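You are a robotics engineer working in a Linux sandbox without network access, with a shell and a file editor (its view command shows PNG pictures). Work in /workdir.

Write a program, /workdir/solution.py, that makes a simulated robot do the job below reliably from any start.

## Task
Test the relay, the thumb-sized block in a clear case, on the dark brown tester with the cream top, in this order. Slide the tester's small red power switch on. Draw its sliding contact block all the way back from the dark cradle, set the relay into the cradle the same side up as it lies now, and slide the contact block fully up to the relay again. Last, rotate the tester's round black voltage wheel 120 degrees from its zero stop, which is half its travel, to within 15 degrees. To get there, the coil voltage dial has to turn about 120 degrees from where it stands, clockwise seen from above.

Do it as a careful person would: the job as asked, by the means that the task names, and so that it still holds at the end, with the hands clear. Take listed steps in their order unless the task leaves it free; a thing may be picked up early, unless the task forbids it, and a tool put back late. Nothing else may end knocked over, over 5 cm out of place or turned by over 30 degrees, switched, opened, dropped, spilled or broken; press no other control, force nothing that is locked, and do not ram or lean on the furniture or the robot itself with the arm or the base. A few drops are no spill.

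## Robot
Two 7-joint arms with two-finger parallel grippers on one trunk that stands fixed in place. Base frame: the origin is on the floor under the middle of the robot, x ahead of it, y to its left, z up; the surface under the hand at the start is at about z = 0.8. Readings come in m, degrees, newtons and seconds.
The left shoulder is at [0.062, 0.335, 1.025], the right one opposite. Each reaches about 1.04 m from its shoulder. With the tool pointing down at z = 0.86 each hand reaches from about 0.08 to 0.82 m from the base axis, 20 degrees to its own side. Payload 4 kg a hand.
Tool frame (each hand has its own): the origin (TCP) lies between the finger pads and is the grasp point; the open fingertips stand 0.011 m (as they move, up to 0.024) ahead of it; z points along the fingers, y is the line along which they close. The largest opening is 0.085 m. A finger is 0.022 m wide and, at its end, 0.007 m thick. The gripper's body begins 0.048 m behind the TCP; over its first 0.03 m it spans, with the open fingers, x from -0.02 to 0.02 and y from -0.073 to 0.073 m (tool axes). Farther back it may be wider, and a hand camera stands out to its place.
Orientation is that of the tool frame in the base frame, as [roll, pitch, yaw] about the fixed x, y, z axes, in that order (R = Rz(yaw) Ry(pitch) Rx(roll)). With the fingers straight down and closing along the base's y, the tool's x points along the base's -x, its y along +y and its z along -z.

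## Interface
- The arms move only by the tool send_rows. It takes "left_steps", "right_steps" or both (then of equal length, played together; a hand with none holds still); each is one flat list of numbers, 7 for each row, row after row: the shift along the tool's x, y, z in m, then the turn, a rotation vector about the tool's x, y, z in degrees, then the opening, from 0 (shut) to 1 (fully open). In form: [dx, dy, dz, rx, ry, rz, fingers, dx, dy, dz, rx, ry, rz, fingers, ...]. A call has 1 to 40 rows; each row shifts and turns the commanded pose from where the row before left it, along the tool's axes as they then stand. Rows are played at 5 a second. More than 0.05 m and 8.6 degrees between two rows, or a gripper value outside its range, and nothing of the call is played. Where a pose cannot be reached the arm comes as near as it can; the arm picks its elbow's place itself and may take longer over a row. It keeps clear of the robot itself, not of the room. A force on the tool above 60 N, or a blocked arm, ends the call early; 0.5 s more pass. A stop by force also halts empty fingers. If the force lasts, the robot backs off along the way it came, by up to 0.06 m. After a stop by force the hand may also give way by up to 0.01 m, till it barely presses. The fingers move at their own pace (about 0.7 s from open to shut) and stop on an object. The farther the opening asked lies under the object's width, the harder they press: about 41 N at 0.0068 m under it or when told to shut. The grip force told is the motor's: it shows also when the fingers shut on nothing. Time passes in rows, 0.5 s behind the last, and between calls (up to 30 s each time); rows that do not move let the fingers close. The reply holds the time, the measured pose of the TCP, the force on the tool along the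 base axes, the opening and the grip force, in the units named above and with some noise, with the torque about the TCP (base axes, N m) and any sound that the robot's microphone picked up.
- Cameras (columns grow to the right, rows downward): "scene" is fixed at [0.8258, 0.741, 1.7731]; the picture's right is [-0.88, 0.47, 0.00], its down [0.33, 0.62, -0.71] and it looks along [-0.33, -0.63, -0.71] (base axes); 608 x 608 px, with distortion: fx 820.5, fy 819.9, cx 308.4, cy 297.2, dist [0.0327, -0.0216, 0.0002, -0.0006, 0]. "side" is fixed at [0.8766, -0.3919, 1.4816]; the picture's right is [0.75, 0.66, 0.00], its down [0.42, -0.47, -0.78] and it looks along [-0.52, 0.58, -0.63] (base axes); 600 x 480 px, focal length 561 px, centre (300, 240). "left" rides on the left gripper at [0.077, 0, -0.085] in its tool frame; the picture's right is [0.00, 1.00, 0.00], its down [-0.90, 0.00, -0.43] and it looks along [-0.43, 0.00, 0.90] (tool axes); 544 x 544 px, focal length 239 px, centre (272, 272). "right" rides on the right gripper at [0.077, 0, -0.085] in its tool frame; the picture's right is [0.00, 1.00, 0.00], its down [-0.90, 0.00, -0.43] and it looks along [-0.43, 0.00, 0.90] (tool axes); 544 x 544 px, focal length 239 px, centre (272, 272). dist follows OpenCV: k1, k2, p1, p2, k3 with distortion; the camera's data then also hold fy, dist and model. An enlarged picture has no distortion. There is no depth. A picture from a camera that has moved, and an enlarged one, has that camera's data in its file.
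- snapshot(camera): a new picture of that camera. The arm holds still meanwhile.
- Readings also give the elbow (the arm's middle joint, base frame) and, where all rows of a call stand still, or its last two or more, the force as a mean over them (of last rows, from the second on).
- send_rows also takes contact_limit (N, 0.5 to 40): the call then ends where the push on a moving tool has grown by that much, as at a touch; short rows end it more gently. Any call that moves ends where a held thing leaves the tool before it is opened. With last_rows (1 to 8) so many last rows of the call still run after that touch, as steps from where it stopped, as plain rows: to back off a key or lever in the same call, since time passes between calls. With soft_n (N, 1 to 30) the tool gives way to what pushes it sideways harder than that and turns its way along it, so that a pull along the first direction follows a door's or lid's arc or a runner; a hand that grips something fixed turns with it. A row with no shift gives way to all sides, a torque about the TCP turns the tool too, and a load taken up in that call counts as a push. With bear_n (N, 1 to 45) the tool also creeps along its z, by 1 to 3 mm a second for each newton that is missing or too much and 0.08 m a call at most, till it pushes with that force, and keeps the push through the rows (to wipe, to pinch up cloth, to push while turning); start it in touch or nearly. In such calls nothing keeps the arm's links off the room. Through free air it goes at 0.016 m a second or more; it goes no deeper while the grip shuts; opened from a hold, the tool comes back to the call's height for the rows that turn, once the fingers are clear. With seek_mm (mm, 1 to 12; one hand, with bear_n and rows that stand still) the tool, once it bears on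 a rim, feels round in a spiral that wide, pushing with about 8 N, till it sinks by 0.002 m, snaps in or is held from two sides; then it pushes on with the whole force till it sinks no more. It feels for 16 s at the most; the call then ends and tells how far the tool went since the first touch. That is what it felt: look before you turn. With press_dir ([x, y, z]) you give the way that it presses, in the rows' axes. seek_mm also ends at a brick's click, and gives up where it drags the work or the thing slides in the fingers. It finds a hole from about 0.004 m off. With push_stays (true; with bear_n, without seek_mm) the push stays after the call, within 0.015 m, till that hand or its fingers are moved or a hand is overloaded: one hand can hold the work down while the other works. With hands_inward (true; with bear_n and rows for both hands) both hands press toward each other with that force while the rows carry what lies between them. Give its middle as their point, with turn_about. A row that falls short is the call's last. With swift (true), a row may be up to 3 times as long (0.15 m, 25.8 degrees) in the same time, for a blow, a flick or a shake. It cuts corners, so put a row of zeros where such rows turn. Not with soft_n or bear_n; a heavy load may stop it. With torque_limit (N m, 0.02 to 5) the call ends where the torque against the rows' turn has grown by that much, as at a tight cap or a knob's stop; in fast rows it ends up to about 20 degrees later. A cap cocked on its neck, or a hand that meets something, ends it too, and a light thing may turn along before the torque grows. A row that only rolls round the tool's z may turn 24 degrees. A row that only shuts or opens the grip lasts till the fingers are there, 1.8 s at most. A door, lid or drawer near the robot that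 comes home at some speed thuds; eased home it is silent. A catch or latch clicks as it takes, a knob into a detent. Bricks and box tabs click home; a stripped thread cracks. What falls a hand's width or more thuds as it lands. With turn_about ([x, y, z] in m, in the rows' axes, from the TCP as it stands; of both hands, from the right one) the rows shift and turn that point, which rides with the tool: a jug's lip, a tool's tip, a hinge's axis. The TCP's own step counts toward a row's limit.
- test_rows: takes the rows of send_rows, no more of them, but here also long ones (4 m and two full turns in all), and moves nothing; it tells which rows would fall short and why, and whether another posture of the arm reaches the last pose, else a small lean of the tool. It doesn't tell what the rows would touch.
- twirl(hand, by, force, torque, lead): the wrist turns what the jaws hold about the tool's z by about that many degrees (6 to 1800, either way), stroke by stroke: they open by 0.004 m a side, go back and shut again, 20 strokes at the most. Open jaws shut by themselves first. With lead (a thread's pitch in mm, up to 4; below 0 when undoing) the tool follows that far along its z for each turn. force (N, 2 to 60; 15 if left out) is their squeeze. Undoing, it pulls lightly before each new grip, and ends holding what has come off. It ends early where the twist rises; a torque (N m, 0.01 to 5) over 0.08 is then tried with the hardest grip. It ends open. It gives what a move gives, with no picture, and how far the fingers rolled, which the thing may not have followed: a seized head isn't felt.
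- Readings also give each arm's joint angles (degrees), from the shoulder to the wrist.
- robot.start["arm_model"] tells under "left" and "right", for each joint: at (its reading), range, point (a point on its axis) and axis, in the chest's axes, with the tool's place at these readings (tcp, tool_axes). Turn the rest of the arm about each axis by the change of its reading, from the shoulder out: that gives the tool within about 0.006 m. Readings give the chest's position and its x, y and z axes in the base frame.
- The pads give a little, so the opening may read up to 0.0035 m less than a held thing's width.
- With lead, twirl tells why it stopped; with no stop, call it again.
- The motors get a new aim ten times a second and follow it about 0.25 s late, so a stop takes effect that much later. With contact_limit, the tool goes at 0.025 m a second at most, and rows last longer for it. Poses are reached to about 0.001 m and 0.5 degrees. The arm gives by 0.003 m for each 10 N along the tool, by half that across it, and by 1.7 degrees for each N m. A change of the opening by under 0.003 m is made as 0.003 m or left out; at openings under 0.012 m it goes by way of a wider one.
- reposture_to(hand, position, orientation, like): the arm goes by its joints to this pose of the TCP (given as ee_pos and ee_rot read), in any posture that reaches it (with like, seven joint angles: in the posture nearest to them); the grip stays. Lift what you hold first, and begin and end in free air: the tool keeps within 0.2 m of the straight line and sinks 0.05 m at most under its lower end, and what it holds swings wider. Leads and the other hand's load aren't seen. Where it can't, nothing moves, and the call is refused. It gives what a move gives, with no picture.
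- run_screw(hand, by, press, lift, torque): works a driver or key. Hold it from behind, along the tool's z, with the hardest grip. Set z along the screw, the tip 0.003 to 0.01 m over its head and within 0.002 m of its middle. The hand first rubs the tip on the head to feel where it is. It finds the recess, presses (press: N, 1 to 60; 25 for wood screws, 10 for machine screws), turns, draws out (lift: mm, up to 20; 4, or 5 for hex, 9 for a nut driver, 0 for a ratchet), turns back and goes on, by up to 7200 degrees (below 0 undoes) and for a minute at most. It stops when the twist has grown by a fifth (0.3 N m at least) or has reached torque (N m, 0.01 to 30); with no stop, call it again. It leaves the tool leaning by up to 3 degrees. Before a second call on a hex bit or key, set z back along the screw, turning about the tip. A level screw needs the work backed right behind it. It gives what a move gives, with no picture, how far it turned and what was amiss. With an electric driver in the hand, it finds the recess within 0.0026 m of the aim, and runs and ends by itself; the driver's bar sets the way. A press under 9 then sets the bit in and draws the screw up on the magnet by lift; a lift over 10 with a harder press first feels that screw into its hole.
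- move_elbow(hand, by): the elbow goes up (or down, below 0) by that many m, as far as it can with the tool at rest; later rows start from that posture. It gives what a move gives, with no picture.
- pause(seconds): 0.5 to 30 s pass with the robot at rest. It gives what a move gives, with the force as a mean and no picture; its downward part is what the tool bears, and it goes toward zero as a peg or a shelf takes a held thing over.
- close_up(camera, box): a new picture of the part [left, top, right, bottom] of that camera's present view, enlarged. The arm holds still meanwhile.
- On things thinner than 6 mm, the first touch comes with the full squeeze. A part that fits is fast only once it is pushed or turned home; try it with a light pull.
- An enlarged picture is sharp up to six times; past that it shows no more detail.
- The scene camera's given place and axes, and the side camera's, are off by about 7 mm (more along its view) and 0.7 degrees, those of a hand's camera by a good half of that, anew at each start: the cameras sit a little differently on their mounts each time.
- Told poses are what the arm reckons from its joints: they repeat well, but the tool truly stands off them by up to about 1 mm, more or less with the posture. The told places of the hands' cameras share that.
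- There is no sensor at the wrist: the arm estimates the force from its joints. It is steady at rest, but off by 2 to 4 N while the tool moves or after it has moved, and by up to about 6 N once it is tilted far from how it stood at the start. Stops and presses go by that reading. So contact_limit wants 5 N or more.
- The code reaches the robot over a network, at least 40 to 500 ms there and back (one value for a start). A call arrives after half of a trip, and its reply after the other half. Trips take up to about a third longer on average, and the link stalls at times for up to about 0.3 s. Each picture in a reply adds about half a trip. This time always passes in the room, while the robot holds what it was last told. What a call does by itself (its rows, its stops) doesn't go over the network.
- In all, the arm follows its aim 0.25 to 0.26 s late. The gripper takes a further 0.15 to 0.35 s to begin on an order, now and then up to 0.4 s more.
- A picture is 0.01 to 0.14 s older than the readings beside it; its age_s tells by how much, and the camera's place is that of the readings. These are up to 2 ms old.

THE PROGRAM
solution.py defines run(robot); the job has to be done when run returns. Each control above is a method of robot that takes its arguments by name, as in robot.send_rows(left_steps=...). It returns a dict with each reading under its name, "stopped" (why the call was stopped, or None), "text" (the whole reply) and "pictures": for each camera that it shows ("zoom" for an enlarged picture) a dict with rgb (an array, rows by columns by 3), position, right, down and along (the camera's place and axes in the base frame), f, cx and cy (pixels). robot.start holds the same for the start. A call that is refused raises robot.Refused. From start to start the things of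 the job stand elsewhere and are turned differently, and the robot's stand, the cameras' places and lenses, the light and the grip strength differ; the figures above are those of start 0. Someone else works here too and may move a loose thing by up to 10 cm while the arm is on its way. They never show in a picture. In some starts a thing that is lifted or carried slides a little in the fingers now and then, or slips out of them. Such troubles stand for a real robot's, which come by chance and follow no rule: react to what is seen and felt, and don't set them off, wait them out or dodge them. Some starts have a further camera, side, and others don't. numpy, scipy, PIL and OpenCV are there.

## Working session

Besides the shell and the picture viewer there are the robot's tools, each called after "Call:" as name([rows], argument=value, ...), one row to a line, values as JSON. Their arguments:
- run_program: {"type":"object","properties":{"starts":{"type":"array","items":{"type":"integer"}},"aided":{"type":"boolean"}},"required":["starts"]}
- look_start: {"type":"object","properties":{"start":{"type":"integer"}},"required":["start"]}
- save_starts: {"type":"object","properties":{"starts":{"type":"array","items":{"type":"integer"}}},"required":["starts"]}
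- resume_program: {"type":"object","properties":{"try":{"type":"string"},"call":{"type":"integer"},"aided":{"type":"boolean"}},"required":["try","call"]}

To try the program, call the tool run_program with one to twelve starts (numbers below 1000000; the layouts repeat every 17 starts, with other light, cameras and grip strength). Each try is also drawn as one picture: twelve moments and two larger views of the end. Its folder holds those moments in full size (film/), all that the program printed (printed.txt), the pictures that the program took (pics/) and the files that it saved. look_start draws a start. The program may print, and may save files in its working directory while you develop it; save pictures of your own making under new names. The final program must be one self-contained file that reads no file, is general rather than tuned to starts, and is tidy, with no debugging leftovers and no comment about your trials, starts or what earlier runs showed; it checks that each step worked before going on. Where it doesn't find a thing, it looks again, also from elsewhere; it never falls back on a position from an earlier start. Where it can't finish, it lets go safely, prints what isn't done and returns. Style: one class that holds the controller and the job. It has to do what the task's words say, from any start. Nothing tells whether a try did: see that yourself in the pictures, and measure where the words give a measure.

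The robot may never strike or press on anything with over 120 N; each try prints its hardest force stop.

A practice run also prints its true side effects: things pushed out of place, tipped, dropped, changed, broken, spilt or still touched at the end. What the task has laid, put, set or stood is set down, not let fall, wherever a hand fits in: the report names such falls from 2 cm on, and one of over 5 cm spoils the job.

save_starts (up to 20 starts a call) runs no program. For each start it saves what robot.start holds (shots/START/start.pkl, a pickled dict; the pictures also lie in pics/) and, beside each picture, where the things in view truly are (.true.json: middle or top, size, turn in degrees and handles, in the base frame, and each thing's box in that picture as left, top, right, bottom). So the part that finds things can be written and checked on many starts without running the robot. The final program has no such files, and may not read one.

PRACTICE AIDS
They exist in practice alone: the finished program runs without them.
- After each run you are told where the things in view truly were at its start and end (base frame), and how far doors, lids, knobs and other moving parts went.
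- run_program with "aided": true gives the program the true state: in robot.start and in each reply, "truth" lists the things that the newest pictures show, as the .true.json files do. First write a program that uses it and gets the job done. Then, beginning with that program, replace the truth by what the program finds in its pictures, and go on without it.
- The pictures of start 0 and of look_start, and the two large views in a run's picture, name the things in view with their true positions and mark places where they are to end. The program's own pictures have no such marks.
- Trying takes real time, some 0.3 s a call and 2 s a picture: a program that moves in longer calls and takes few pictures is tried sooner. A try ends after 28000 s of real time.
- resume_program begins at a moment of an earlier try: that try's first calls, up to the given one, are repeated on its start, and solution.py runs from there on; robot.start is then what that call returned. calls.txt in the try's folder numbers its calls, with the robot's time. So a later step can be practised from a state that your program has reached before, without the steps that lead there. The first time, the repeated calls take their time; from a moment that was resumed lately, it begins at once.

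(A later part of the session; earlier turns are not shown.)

```bash
cd /workdir && ls && cat p_head.py && cat p_see.py
```

```text
base.py
base2.py
e1.py
e2.py
e3.py
fitpanel.py
geo.py
lampfit.py
lampstarts.py
meas.py
meas2.py
mont.py
offline.py
p_head.py
p_see.py
pics
runs
sheet.py
shots
solution.py
start0
t1.py
t2.py
tools_truth.py
v
x.npy
"""Test the relay: power on, block back, relay into the cradle, block up, dial to half travel.

The left hand does the job. Its camera is calibrated on the tester's panel, every part is
measured in that camera's pictures, and each step is checked before the next begins.

Frames: the tester's has its origin in the middle of the panel, z up and x along the way
the contact block is drawn back. The relay's has its origin under its middle, z up and x
toward the pins. Lengths are in m, angles in degrees.
"""
import cv2
import numpy as np
from scipy.optimize import least_squares
from scipy.spatial.transform import Rotation

MM = 0.001

# The bench, and the shade of the desk lamp over it (tester's frame, seen from above).
BENCH_Z = 0.8
LAMP = np.array([-163, -214, 0]) * MM

# The tester. Boxes are (x0, x1, y0, y1, z0, z1).
PANEL_HEIGHT = 38 * MM
CREAM = np.array([-54, 66, -76, 76]) * MM
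DISPLAY = np.array([32, 52.3, -65, 1]) * MM
CRADLE = np.array([-35, 13, 32.5, 63.5, 3, 6]) * MM
SWITCH_OFF = np.array([-40.5, -31.5, 2.8, 12.8, 1, 12]) * MM
SWITCH_WAY, SWITCH_TRAVEL = np.array([0, -1, 0]), 12 * MM
HANDLE_BACK = np.array([32.5, 40.5, 39.7, 55.7, 24, 38.5]) * MM
BLOCK_WAY, BLOCK_TRAVEL = np.array([-1, 0, 0]), 20 * MM
DIAL_TOP, DIAL_WIDTH = np.array([-16, -48, 16]) * MM, 20 * MM
DIAL_ZERO, DIAL_GOAL = 120.0, 120.0

# The relay: its bright case edges, the white wire under its top, and its pins.
RELAY_LENGTH, RELAY_WIDTH, RELAY_HEIGHT = 40 * MM, 26.4 * MM, 21 * MM
RELAY_EDGES = [[(12.5, y, z), (-19.5, y, z)] for y in (-12.6, 12.6) for z in (0.6, 20.4)] + [
    [(-19.5, -12.6, 0.6), (-19.5, 12.6, 0.6), (-19.5, 12.6, 20.4), (-19.5, -12.6, 20.4),
     (-19.5, -12.6, 0.6)]]
RELAY_WIRE = [[(-11, -10.3, 18.5), (-14, -8.3, 19), (-15.4, -3, 19), (-15, 1, 19), (-12.5, 4.5, 19),
               (-8, 6.3, 19), (-3, 6.8, 19), (2, 6.2, 19), (5.5, 4.8, 19), (7.7, 2.8, 18.5)]]
RELAY_PINS = [[(14.5, y, 18), (20, y, 18)] for y in (-10.2, -5.6, 0.2)]

# The gripper.
FULL_OPENING = 85 * MM
TIP_AHEAD = 24 * MM
TOOL_DOWN = np.diag([-1.0, 1.0, -1.0, 1.0])


def frame(position=(0, 0, 0), yaw=0.0, pitch=0.0, roll=0.0):
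    """A 4 x 4 pose; with arrays for arguments, a stack of them."""
    angles = np.stack(np.broadcast_arrays(roll, pitch, yaw), -1)
    pose = np.zeros(angles.shape[:-1] + (4, 4))
    pose[..., :3, :3] = Rotation.from_euler("xyz", angles, degrees=True).as_matrix()
    pose[..., :3, 3] = position
    pose[..., 3, 3] = 1
    return pose


def carry(pose, points):
    return np.asarray(points) @ pose[:3, :3].T + pose[:3, 3]


def heading(pose):
    """The yaw of a pose, read from its y axis so that a pitch doesn't change it."""
    return np.degrees(np.arctan2(-pose[0, 1], pose[1, 1]))


def wrap(angle, low=-180.0, period=360.0):
    return (angle - low) % period + low


def corners(box):
    return np.array([(x, y, z) for x in box[:2] for y in box[2:4] for z in box[4:]])


def along_lines(lines, spacing):
    """Evenly spread points on polylines, and the direction of the line at each."""
    points, tangents = [], []
    for line in lines:
        for a, b in zip(np.array(line[:-1], float), np.array(line[1:], float)):
            length = np.linalg.norm(b - a)
            count = max(1, round(length / spacing))
            points += [a + (b - a) * (i + 0.5) / count for i in range(count)]
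            tangents += [(b - a) / length] * count
    return np.array(points), np.array(tangents)


class RelayTest:
    # ------------------------------------------------------------------ pictures

    def picture(self, camera, raw):
        """A picture with its camera's pose; a hand's camera is placed by its calibrated mount."""
        if camera in self.mount:
            pose = self.tool(camera) @ self.mount[camera]
        else:
            pose = self.told_pose(raw)
        return dict(raw, pose=pose)

    @staticmethod
    def told_pose(raw):
        pose = frame(raw["position"])
        axes = np.column_stack([raw["right"], raw["down"], raw["along"]])
        pose[:3, :3] = Rotation.from_matrix(axes).as_matrix()
        return pose

    def snapshot(self, camera):
        return self.picture(camera, self.robot.snapshot(camera=camera)["pictures"][camera])

    def close_up(self, camera, centre, radius):
        """An enlarged picture of the ball around a point, or None if that is out of view."""
        whole = self.picture(camera, self.robot.start["pictures"][camera])
        size = np.array(whole["rgb"].shape[1::-1])
        middle = self.project(whole, centre)
        if (middle < 0).any() or (middle > size).any():
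            return None
        side = int(np.clip(2 * radius * self.pixels_per_m(whole, centre), 60, size.min()))
        left, top = (int(v) for v in np.clip(middle - side / 2, 0, size - side))
        reply = self.robot.close_up(camera=camera, box=[left, top, left + side, top + side])
        return self.picture(camera, reply["pictures"]["zoom"])

    @staticmethod
    def project(pic, points):
        """The (column, row) of base-frame points; those behind the camera land far outside."""
        local = (np.asarray(points) - pic["pose"][:3, 3]) @ pic["pose"][:3, :3]
        flat = local[..., :2] / np.maximum(local[..., 2:], 1e-4)
        if pic.get("dist") is not None:
            r2 = np.minimum((flat ** 2).sum(-1, keepdims=True), 1.0)
            flat = flat * (1 + pic["dist"][0] * r2 + pic["dist"][1] * r2 ** 2)
        return flat * (pic["f"], pic.get("fy", pic["f"])) + (pic["cx"] - 0.5, pic["cy"] - 0.5)

    @staticmethod
    def pixels_per_m(pic, point):
        return pic["f"] / max((point - pic["pose"][:3, 3]) @ pic["pose"][:3, 2], 0.01)

    @staticmethod
    def sample(image, pixels):
        """Image values at a table of (column, row) pairs; NaN outside the image."""
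        pixels = np.clip(pixels, -1e4, 1e4).astype(np.float32)
        return cv2.remap(image, pixels, None, cv2.INTER_LINEAR, borderValue=np.nan)

    def channel(self, pic, weights, point, blur):
        """A mix of the log colours, which shadows only offset, blurred by a length at a point."""
        image = np.log(pic["rgb"].astype(np.float32) + 10) @ np.float32(weights)
        return cv2.GaussianBlur(image, (0, 0), max(0.5, blur * self.pixels_per_m(pic, point)))

    def plan_view(self, pic, weights, centre, radius, step):
        """The level plane through centre as seen from above, and the place of each cell."""
        ticks = np.arange(-round(radius / step), round(radius / step) + 1) * step
        x, y = np.meshgrid(ticks, ticks)
        places = np.stack([x, y, 0 * x], -1) + centre
        image = self.channel(pic, weights, centre, step / 3)
        return self.sample(image, self.project(pic, places)), places

    # ------------------------------------------------------------------ finding the tester

    @staticmethod
    def local_contrast(image, sigma):
        seen = np.isfinite(image).astype(np.float32)
        image = np.nan_to_num(image)
        mean = cv2.GaussianBlur(image, (0, 0), sigma) / (cv2.GaussianBlur(seen, (0, 0), sigma) + 1e-3)
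        return np.tanh((image - mean) / 0.4) * seen

    def panel_pattern(self, step):
        """The light and dark of the tester's top, with x to the right and y downward."""
        x, y = np.meshgrid(*[np.arange(-round(r / step), round(r / step) + 1) * step
                             for r in (70 * MM, 80 * MM)])

        def within(box, margin=0.0):
            return ((x > box[0] - margin) & (x < box[1] + margin)
                    & (y > box[2] - margin) & (y < box[3] + margin))

        light = within(CREAM) & ~within(CRADLE[:4] - (0, 8 * MM, 0, 0), 2 * MM)
        light &= ~within(DISPLAY) | within(DISPLAY, -2 * MM)
        light &= ~within(SWITCH_OFF[:4] - (0, 0, SWITCH_TRAVEL, 0), 1.5 * MM)
        light &= np.hypot(x - DIAL_TOP[0], y - DIAL_TOP[1]) > 12 * MM
        pattern = cv2.GaussianBlur(light.astype(np.float32), (0, 0), 0.8)
        pattern = self.local_contrast(pattern, 6 * MM / step) * (x > CREAM[0] - 4 * MM)
        return (pattern - pattern.mean()) / np.linalg.norm(pattern - pattern.mean())

    def spot_tester(self, pic, centre, radius, step=3 * MM):
        """The tester's rough pose in a picture and how well it matches, from 0 to 1."""
        plan, places = self.plan_view(pic, (0.4, 0.6, 0), centre, radius, step)
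        plan = self.local_contrast(plan, 6 * MM / step)
        pattern = self.panel_pattern(step)
        middle = len(plan) // 2
        best = (0.0, None)
        for yaw in range(0, 360, 3):
            turned = cv2.warpAffine(plan, cv2.getRotationMatrix2D((middle, middle), yaw, 1), plan.shape)
            energy = cv2.boxFilter(turned ** 2, -1, pattern.shape[::-1], normalize=False)
            match = cv2.filter2D(turned, -1, pattern, borderType=cv2.BORDER_CONSTANT)
            match /= np.sqrt(energy + 0.05 * pattern.size)
            row, column = np.unravel_index(match.argmax(), match.shape)
            if match[row, column] > best[0]:
                offset = frame(places[row, column] - centre)
                best = (match[row, column], frame(centre, yaw) @ offset)
        return best

    @staticmethod
    def panel_edges():
        """Points on the rim of the cream face and of the display, with normals toward the cream."""
        rings = [[(x0, y0, 0), (x1, y0, 0), (x1, y1, 0), (x0, y1, 0), (x0, y0, 0)]
                 for x0, x1, y0, y1 in (CREAM, DISPLAY)]
        points, tangents = along_lines([rings[0], rings[1][::-1]], 4 * MM)
        return points, np.cross((0, 0, 1), tangents)

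    def trace_edges(self, pic, tester, reach):
        """The camera's ray to the best dark-to-cream step near each edge point; NaN for none."""
        points, normals = self.panel_edges()
        offsets = np.linspace(-reach, reach, 61)
        pixels = self.project(pic, carry(tester, points[:, None] + normals[:, None] * offsets[:, None]))
        green = cv2.GaussianBlur(pic["rgb"][..., 1].astype(np.float32), (0, 0), 1.0)
        profile = self.sample(green, pixels)
        rise = np.nan_to_num(np.gradient(profile ** 2.2, axis=1))
        each, at = np.arange(len(points)), rise.argmax(1)
        clear = (at > 1) & (at < 59) & (profile[:, -1] > 1.1 * profile[:, 0])
        flat = (pixels[each, at] + 0.5 - (pic["cx"], pic["cy"])) / pic["f"]
        return np.where(clear[:, None], np.column_stack([flat, np.ones(len(flat))]), np.nan)

    def edge_misfit(self, rays, camera, tester):
        """How far, in mm, each ray meets the panel from its edge; NaN where there is no ray."""
        points, normals = self.panel_edges()
        view = np.linalg.inv(tester) @ camera
        rays = rays @ view[:3, :3].T
        hits = view[:3, 3] - rays * (view[2, 3] / rays[:, 2:])
        return ((hits - points) * normals).sum(1) / MM

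    @staticmethod
    def nudge(values):
        """A small pose from x, y, z in mm and yaw, pitch, roll in degrees."""
        return frame(values[:3] * MM, *values[3:6])

    def fit_panel(self, pic, tester, level):
        """Fit the panel's edges: the tester's pose, the edge rays, and the share that fits.

        A level fit only slides and turns the tester on the bench; the other frees all six axes.
        """
        free = np.eye(6)[[0, 1, 3]] if level else np.eye(6)
        for reach in (7, 4, 2, 1.5):
            rays = self.trace_edges(pic, tester, reach * MM)
            fit = least_squares(
                lambda v: np.nan_to_num(self.edge_misfit(rays, pic["pose"], tester @ self.nudge(v @ free))),
                np.zeros(len(free)), loss="cauchy", f_scale=reach / 7)
            tester = tester @ self.nudge(fit.x @ free)
        fits = np.abs(self.edge_misfit(rays, pic["pose"], tester)) < 0.6
        return tester, np.where(fits[:, None], rays, np.nan), fits.mean()

    # ------------------------------------------------------------------ reading the controls

    def slider_position(self, pic, weights, box, way, travel):
        """How far a knob has slid: where its outline stands out most. None if it doesn't."""
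        image = self.channel(pic, weights, carry(self.tester, corners(box).mean(0)), 0.3 * MM)
        margin = 0.8 * MM * self.pixels_per_m(pic, carry(self.tester, corners(box).mean(0)))
        shifts = np.arange(-3 * MM, travel + 3 * MM, 0.1 * MM)
        contrast = []
        for shift in shifts:
            outline = self.project(pic, carry(self.tester, corners(box) + way * shift))
            hull = cv2.convexHull(outline.astype(np.float32))[:, 0]
            points, tangents = along_lines([np.vstack([hull, hull[:1]])], margin / 2)
            inward = tangents[:, ::-1] * (-margin, margin)
            inside, outside = self.sample(image, np.stack([points + inward, points - inward]))
            contrast.append(np.nan_to_num(np.tanh((inside - outside) / 0.6)).mean())
        contrast = np.array(contrast)
        if contrast.max() < 0.25:
            return None
        return shifts[contrast >= 0.95 * contrast.max()].mean()

    def dial_angle(self, pic):
        """How far the dial's white pointer has turned clockwise from zero. None if unseen."""
        image = self.channel(pic, (0.3, 0.4, 0.3), carry(self.tester, DIAL_TOP), 0.3 * MM)
        angles = np.arange(-40.0, 320.0)
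        way = np.radians(DIAL_ZERO - angles)[:, None, None]
        radial = np.concatenate([np.cos(way), np.sin(way), 0 * way], -1)
        line = DIAL_TOP + radial * np.linspace(2, 8, 13)[:, None] * MM
        across = np.cross((0, 0, 1), radial)

        def shade(offset):
            return self.sample(image, self.project(pic, carry(self.tester, line + across * offset * MM)))

        ridge = np.max([np.nan_to_num(shade(o) - np.maximum(shade(o - 1.5), shade(o + 1.5))).mean(1)
                        for o in np.linspace(-0.8, 0.8, 9)], 0)
        return angles[ridge.argmax()] if ridge.max() > 0.2 else None

    # ------------------------------------------------------------------ finding the relay

    def relay_blobs(self, pic, centre, radius, count=4):
        """Places where a pale, relay-sized patch stands out from the blue bench, best first."""
        step = 2 * MM
        plan, places = self.plan_view(pic, (1.2, 0, -1), centre, radius, step)
        seen = np.isfinite(plan)
        if not seen.any():
            return []
        bench = np.percentile(plan[seen], 10)
        pale = np.where(seen, np.clip((plan - bench) / 0.5, 0.3, 1), 0.3)
        inner = cv2.GaussianBlur(pale, (0, 0), 6 * MM / step)
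        angles = np.linspace(0, 2 * np.pi, 12, endpoint=False)
        ring = np.sort([np.roll(inner, (round(20 * np.sin(a)), round(20 * np.cos(a))), (0, 1))
                        for a in angles], 0)
        contrast = inner - ring[[6, 8, 10]].mean(0)
        peaks = (contrast == cv2.dilate(contrast, np.ones((21, 21)))) & (contrast > 0.1)
        return list(places[peaks][np.argsort(-contrast[peaks])][:count])

    def relay_match(self, pic, poses, blur):
        """For each of a stack of poses, how well the relay's bright lines show there (up to 1)."""
        points, tangents = along_lines(RELAY_EDGES + RELAY_WIRE + RELAY_PINS, 4.0 if blur > 0.5 else 2.0)
        middle = poses[:, :3, 3].mean(0)
        image = self.channel(pic, (0.6, 0.4, 0), middle, blur * MM)
        margin = (1.0 + 1.4 * blur) * MM * self.pixels_per_m(pic, middle)
        model = np.vstack([points, points + tangents]).T * MM
        match = []
        for part in np.array_split(poses, len(poses) // 2000 + 1):
            placed = (part[:, :3, :3] @ model + part[:, :3, 3:]).transpose(0, 2, 1)
            on, ahead = np.split(self.project(pic, placed), 2, axis=1)
            across = (ahead - on)[..., ::-1] * (1, -1)
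            across *= margin / (np.linalg.norm(across, axis=-1, keepdims=True) + 1e-6)
            line = self.sample(image, on)
            sides = [np.tanh((line - self.sample(image, on + s * across)) / 0.35) for s in (1, -1)]
            match.append(np.nan_to_num(sides[0] + sides[1]).mean(1) / 2)
        return np.concatenate(match)

    def fit_relay(self, pic, guess, spans):
        """The best relay pose near a guess, and its match.

        spans gives the reach of the search along x, y, z (mm) and in yaw and pitch.
        """
        steps = np.array([1.25, 1.25, 1.25, 5.0, 5.0])
        pivot = frame((0, 0, RELAY_HEIGHT / 2))

        def around(pose, spans, steps):
            ticks = [np.arange(-(span // step), span // step + 1) * step for span, step in zip(spans, steps)]
            grid = np.stack(np.meshgrid(*ticks), -1).reshape(-1, 5)
            return pose @ pivot @ frame(grid[:, :3] * MM, grid[:, 3], grid[:, 4]) @ np.linalg.inv(pivot)

        poses = around(guess, spans, steps)
        match = self.relay_match(pic, poses, 0.7)
        fits = []
        for _ in range(3):
            pose = poses[match.argmax()]
            alike = np.abs(poses[:, :3] - pose[:3]).max(1) < (0.35, 0.35, 0.35, 4 * MM)
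            match = np.where(alike.all(1), -1, match)
            for shrink in (0.4, 0.125):
                near = around(pose, 3.1 * shrink * steps * (np.array(spans) > 0), shrink * steps)
                fine = self.relay_match(pic, near, 0.3)
                pose = near[fine.argmax()]
            fits.append((fine.max(), pose))
        return max(fits, key=lambda fit: fit[0])
```

```bash
cd /workdir && cat base.py base2.py e3.py offline.py t1.py fitpanel.py tools_truth.py sheet.py; ls runs runs/*
```

```text
import numpy as np, cv2, pickle
from scipy.spatial.transform import Rotation as Rot
np.set_printoptions(precision=4,suppress=True,linewidth=200)
def down(yaw,tilt=0.,side=0.):
    return (Rot.from_euler('z',yaw,degrees=True)*Rot.from_matrix(np.diag([-1.,1,-1]))*Rot.from_euler('yx',[tilt,side],degrees=True)).as_matrix()
class B:
    def __init__(s,robot):
        s.r=robot; s.last=robot.start; s.grip={'left':1.,'right':1.}; s.log=[]
    def pose(s,h='left'):
        return np.array(s.last[h+'_ee_pos']),Rot.from_euler('xyz',s.last[h+'_ee_rot'],degrees=True).as_matrix()
    def rows(s,p,R,h,g,step=.04,turn=8.):
        p0,R0=s.pose(h); rv=Rot.from_matrix(R0.T@R).as_rotvec()
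        n=int(max(1,np.ceil(np.linalg.norm(p-p0)/step),np.ceil(np.degrees(np.linalg.norm(rv))/turn)))
        out=[];Ri=R0
        for i in range(n):
            out+=list(Ri.T@(p-p0)/n)+list(np.degrees(rv)/n)+[g]; Ri=Ri@Rot.from_rotvec(rv/n).as_matrix()
        return [float(x) for x in out]
    def go(s,p=None,R=None,h='left',g=None,step=.04,turn=8.,tag='',**k):
        p0,R0=s.pose(h); p=p0 if p is None else np.array(p,float); R=R0 if R is None else R
        if g is not None: s.grip[h]=g
        rows=s.rows(p,R,h,s.grip[h],step,turn)
        for i in range(0,len(rows),280):
            s.last=s.r.send_rows(**{h+'_steps':rows[i:i+280]},**k)
            if s.last['stopped']: break
        s.say(h,tag,p); return s.last
    def say(s,h,tag,p=None):
        l=s.last; q=np.array(l[h+'_ee_pos'])
        print(tag,'t',l['clock'],'pos',q,'err',None if p is None else (q-p)*1000,'rot',l[h+'_ee_rot'],'F',l[h+'_contact_force'],'T',l[h+'_wrist_torque'],'w',l[h+'_width'],l[h+'_gripper_force'],'q',l[h+'_joint angles'],'el',l[h+'_elbow'],l['stopped'],list(l.get('pictures',{})))
    def keep(s,rep,tag):
        s.log.append((tag,{k:v for k,v in rep.items()})); pickle.dump(s.log,open('log.pkl','wb')); return rep
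    def snap(s,cam,tag=''): return s.keep(s.r.snapshot(camera=cam),tag)
    def zoom(s,cam,pic,X,half,tag=''):
        d=np.array(X)-pic['position']; z=d@pic['along']; u=pic['cx']+pic['f']*(d@pic['right'])/z; v=pic['cy']+pic['f']*(d@pic['down'])/z; r=pic['f']*half/z
        H,W=pic['rgb'].shape[:2]; u=np.clip(u,r,W-r); v=np.clip(v,r,H-r)
        return s.keep(s.r.close_up(camera=cam,box=[int(u-r),int(v-r),int(u-r)+int(2*r),int(v-r)+int(2*r)]),tag)
def things(rep):
    t=rep['truth']
    if isinstance(t,dict): t=t.get('things',t)
    return {x['name']:x for x in t}
class B2(B):
    def __init__(s,robot):
        B.__init__(s,robot); s.aim={h:s.pose(h) for h in('left','right')}; s.ang={h:np.zeros(3) for h in s.aim}
    def to(s,p=None,yaw=None,tilt=0,side=0,h='left',g=None,step=.04,turn=8.,tag='',rest=1,**k):
        p0,R0=s.aim[h]; p=p0 if p is None else np.array(p,float); a0=s.ang[h]; a=np.array([a0[0] if yaw is None else yaw,tilt,side],float)
        if g is not None: s.grip[h]=g
        n=int(max(1,np.ceil(np.linalg.norm(p-p0)/step),np.ceil(np.linalg.norm(a-a0)/turn))); rows=[]; pp,RR=p0,R0
        for i in range(1,n+1):
            q=p0+(p-p0)*i/n; R=down(*(a0+(a-a0)*i/n)); rows+=list(RR.T@(q-pp))+list(Rot.from_matrix(RR.T@R).as_rotvec(degrees=True))+[s.grip[h]]; pp,RR=q,R
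        rows+=[0,0,0,0,0,0,s.grip[h]]*rest; rows=[float(x) for x in rows]
        for i in range(0,len(rows),280):
            s.last=s.r.send_rows(**{h+'_steps':rows[i:i+280]},**k)
            if s.last['stopped']: break
        s.aim[h]=(pp,RR); s.ang[h]=a
        if s.last['stopped'] or np.linalg.norm(s.pose(h)[0]-pp)>.004: s.aim[h]=s.pose(h); print('RESYNC',s.last['text'][:200])
        if tag: s.say(h,tag,p)
        return s.last
def run(robot):
    b=B2(robot); T=things(robot.start)
    cr=np.array(T['relay cradle']['top']); mid=cr+[.006,-.048,0]
    def cmp(tag):
        p,R=b.pose(); c=b.snap('left',tag)['pictures']['left']; pa,Ra=b.aim['left']
        C=np.stack([c['right'],c['down'],c['along']],1); N=np.array([[0,1,0],[-.9025,0,-.4307],[-.4307,0,.9025]]).T
        print('   ',tag,'ee-aim',(p-pa)*1000,Rot.from_matrix(Ra.T@R).as_rotvec(degrees=True).round(2),'cam',1000*(R.T@(c['position']-p)-[.077,0,-.085]),Rot.from_matrix(R.T@C@N.T).as_rotvec(degrees=True).round(2))
    for d,yaw,tilt in [((.06,0,.12),0,0),((.06,0.002,.12),0,0),((.06,0.004,.12),0,0),((0,0,.10),0,-20),((0,.03,.12),90,0),((-.03,0,.12),180,0)]:
        b.to(mid+d,yaw,tilt,rest=0); cmp('a')
        b.last=robot.pause(seconds=.5); cmp('b')
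        b.last=robot.pause(seconds=1.5); cmp('c')
    b.to([.42,.2,1.0],90,tag='back')
    p=b.pose('right')[0]
    b.to(p+[.03,-.03,0],h='right',step=.01,tag='R1'); b.to([p[0],-.3,1.08],h='right',tag='R2'); b.to([.3,-.42,1.1],h='right',tag='R3')
    b.snap('side','side'); b.snap('scene','scene')
    for i,(p,yaw) in enumerate([((.43,.08,1.15),-90),((.27,0,1.15),-40),((.6,.05,1.15),-120)]):
        if i==0: b.to([.43,.15,1.05],90,tag='pre')
        b.to(p,yaw+180,75,tag='lampview'); b.snap('left',f'lamp{i}')
import numpy as np,pickle,os,time,types
src=open('p_head.py').read()+open('p_see.py').read()
exec(src)
from tools_truth import truth
np.set_printoptions(precision=3,suppress=True,linewidth=200)
J=RelayTest(); J.mount={}
starts=sorted(map(int,os.listdir('shots')))
def load(s): return pickle.load(open(f'shots/{s}/start.pkl','rb'))
def true_tester(s):
    c=truth(s)['relay cradle']; return frame([c['top'][0],c['top'][1],.838],c['yaw']+90)@frame([.012,-.048,0])
from offline import *
t0=time.time()
for s in starts:
    st=load(s); T=true_tester(s); rel=np.array(truth(s)['clear relay']['centre']); o=f'{s:6d} '
    for c in ['scene','side','left','right']:
        p=J.picture(c,st['pictures'][c]); sc,P=J.spot_tester(p,np.array([.5,0,.838]),.5,3*MM)
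        B=J.relay_blobs(p,np.array([.45,0,.812]),.4); d=[np.linalg.norm((b-rel)[:2]) for b in B]; k=int(np.argmin(d)) if d and min(d)<.035 else -1
        o+=f'| {c[:2]} {sc:.2f} {np.linalg.norm(P[:2,3]-T[:2,3])*1000:4.0f} {wrap(heading(P)-heading(T)):4.0f}  b{k:2d}/{len(B)} {d[k]*1000 if k>=0 else 0:2.0f} '
    print(o)
print(time.time()-t0)
from geo import *
from scipy.optimize import least_squares
from scipy.ndimage import map_coordinates,gaussian_filter1d
np.set_printoptions(precision=5,suppress=True,linewidth=200)
log=dict((t,list(r['pictures'].values())[0]) for t,r in pickle.load(open('runs/004_start1/log.pkl','rb')))
def corr(p,m):
    C=np.stack([p['right'],p['down'],p['along']],1); U,_,V=np.linalg.svd(C); C=U@V
    q=dict(p); q['position']=p['position']+C@m[:3]; C=C@Rot.from_rotvec(m[3:]).as_matrix(); q['right'],q['down'],q['along']=C.T; return q
def rect(p,c,half,z,res,yaw=0):
    g=np.arange(-half,half,res); Y,X=np.meshgrid(g,g); a=np.radians(yaw)
    P=np.stack([c[0]+X*np.cos(a)-Y*np.sin(a),c[1]+X*np.sin(a)+Y*np.cos(a),X*0+z],-1); uv=proj(p,P).astype(np.float32)
    return cv2.remap(p['rgb'],uv[...,0]-.5,uv[...,1]-.5,cv2.INTER_LINEAR)
def edges(x):
    x0,x1,y0,y1=x[6:10]; z=x[10]; o=[]
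    for a,b,n in [((x0,y0),(x0,y1),(1,0)),((x1,y0),(x1,.015+.08),(-1,0)),((x0,y0),(x1,y0),(0,1)),((x0,y1),(x1,y1),(0,-1))]:
        t=np.linspace(.06,.94,30)[:,None]; P=np.array(a)*(1-t)+np.array(b)*t
        o.append(np.c_[P,np.full(30,z),np.tile(n,(30,1)),np.zeros(30)])
    return np.vstack(o)
x=np.r_[np.zeros(6),.594-.047,.594+.061,.08-.071,.08+.071,.838]
names=['v0z','v1z','v2z','v3z','v4z','v5z']
if __name__=='__main__':
  for reach in [.007,.004,.002,.001,.001]:
    E=edges(x); obs=[]
    for n in names:
        p=corr(log[n],x[:6]); s=np.linspace(-reach,reach,41); uv=proj(p,E[:,None,:3]+E[:,None,3:]*s[None,:,None])
        g=cv2.GaussianBlur(p['rgb'][...,1].astype(np.float32),(0,0),.7); v=map_coordinates(g,[uv[...,1]-.5,uv[...,0]-.5],order=3)
        d=np.gradient(v,axis=1); k=d.argmax(1); obs.append(uv[np.arange(len(E)),k])
    def res(x):
        E=edges(x); o=[]
        for n,uv in zip(names,obs):
            p=corr(log[n],x[:6]); D=np.outer((uv[:,0]-p['cx'])/p['f'],p['right'])+np.outer((uv[:,1]-p['cy'])/p['f'],p['down'])+p['along']
            P=p['position']+D*((x[10]-p['position'][2])/D[:,2])[:,None]; o.append(((P-E[:,:3])*E[:,3:]).sum(1))
        return np.concatenate(o)*1000
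    r=least_squares(res,x,loss='cauchy',f_scale=max(.15,reach*100),x_scale=.001); x=r.x; print(x[:3]*1000,np.degrees(x[3:6]),x[6:],np.median(abs(r.fun)))
  print(np.median(r.fun.reshape(6,4,30),2)); np.save('x.npy',x); print('size',x[7]-x[6],x[9]-x[8])
  im=rect(corr(log['v0z'],x[:6]),(.594,.08),.08,x[10],.000125)[:,:,::-1].copy()
  for k in range(0,1280,80):
      im[k,::4]=(0,255,0); im[::4,k]=(0,255,0); cv2.putText(im,str(k//8-80),(k+2,12),0,.45,(0,255,255)); cv2.putText(im,str(k//8-80),(2,k+12),0,.45,(0,255,255))
  cv2.imwrite('v/a.png',im)
import json,glob,pickle,sys
def truth(s):
    d={}
    for f in sorted(glob.glob(f'shots/{s}/pics/*.true.json')):
        for t in json.load(open(f))['things']:
            d.setdefault(t['name'],t)
    return d
if __name__=='__main__':
  for s in map(int,sys.argv[1:]):
    d=truth(s); st=pickle.load(open(f'shots/{s}/start.pkl','rb'))
    print('---',s,list(st['pictures']),st['left_ee_pos'],st['right_ee_pos'],st['chest position'],st['pictures']['scene']['position'])
    for n in ['relay tester power switch','contact block','clear relay','relay cradle','coil voltage dial']:
        t=dict(d.get(n,{})); 
        for k in ['box','name','moves','handles','tilt']: t.pop(k,None)
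        print('  ',n,t)
    print('   other',[ (n,t.get('centre')) for n,t in d.items() if n not in ['relay tester power switch','contact block','clear relay','relay cradle','coil voltage dial','spare memory chip','window EPROM','test socket lid','chip tester test key']])
import sys,pickle,cv2,numpy as np
def sheet(ims,out,cols=3,size=544,names=None):
    o=[]
    for i,im in enumerate(ims):
        k=size/max(im.shape[:2]); im=cv2.resize(im,None,fx=k,fy=k,interpolation=cv2.INTER_AREA if k<1 else cv2.INTER_CUBIC)
        if im.ndim==2: im=cv2.cvtColor(im,cv2.COLOR_GRAY2BGR)
        c=np.zeros((size,size,3),np.uint8); c[:im.shape[0],:im.shape[1]]=im[:size,:size]
        if names: cv2.putText(c,str(names[i]),(4,18),0,.55,(0,255,255),1,cv2.LINE_AA)
        o.append(c)
    while len(o)%cols: o.append(np.zeros_like(o[0]))
    cv2.imwrite(out,np.vstack([np.hstack(o[i:i+cols]) for i in range(0,len(o),cols)]))
if __name__=='__main__':
    log=pickle.load(open(sys.argv[1]+'/log.pkl','rb')); want=sys.argv[5:]
    L=[(t,list(r['pictures'].values())[0]['rgb'][:,:,::-1].copy()) for t,r in log if not want or t in want]
    sheet([x[1] for x in L],sys.argv[2],int(sys.argv[3]),int(sys.argv[4]),[x[0] for x in L])
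runs:
002_start1
004_start1
005_start2

runs/002_start1:
calls.txt
film
film.png
log.pkl
pics
printed.txt
solution.py

runs/004_start1:
calls.txt
film
film.png
log.pkl
pics
printed.txt
solution.py

runs/005_start2:
calls.txt
film
film.png
log.pkl
pics
printed.txt
solution.py
```

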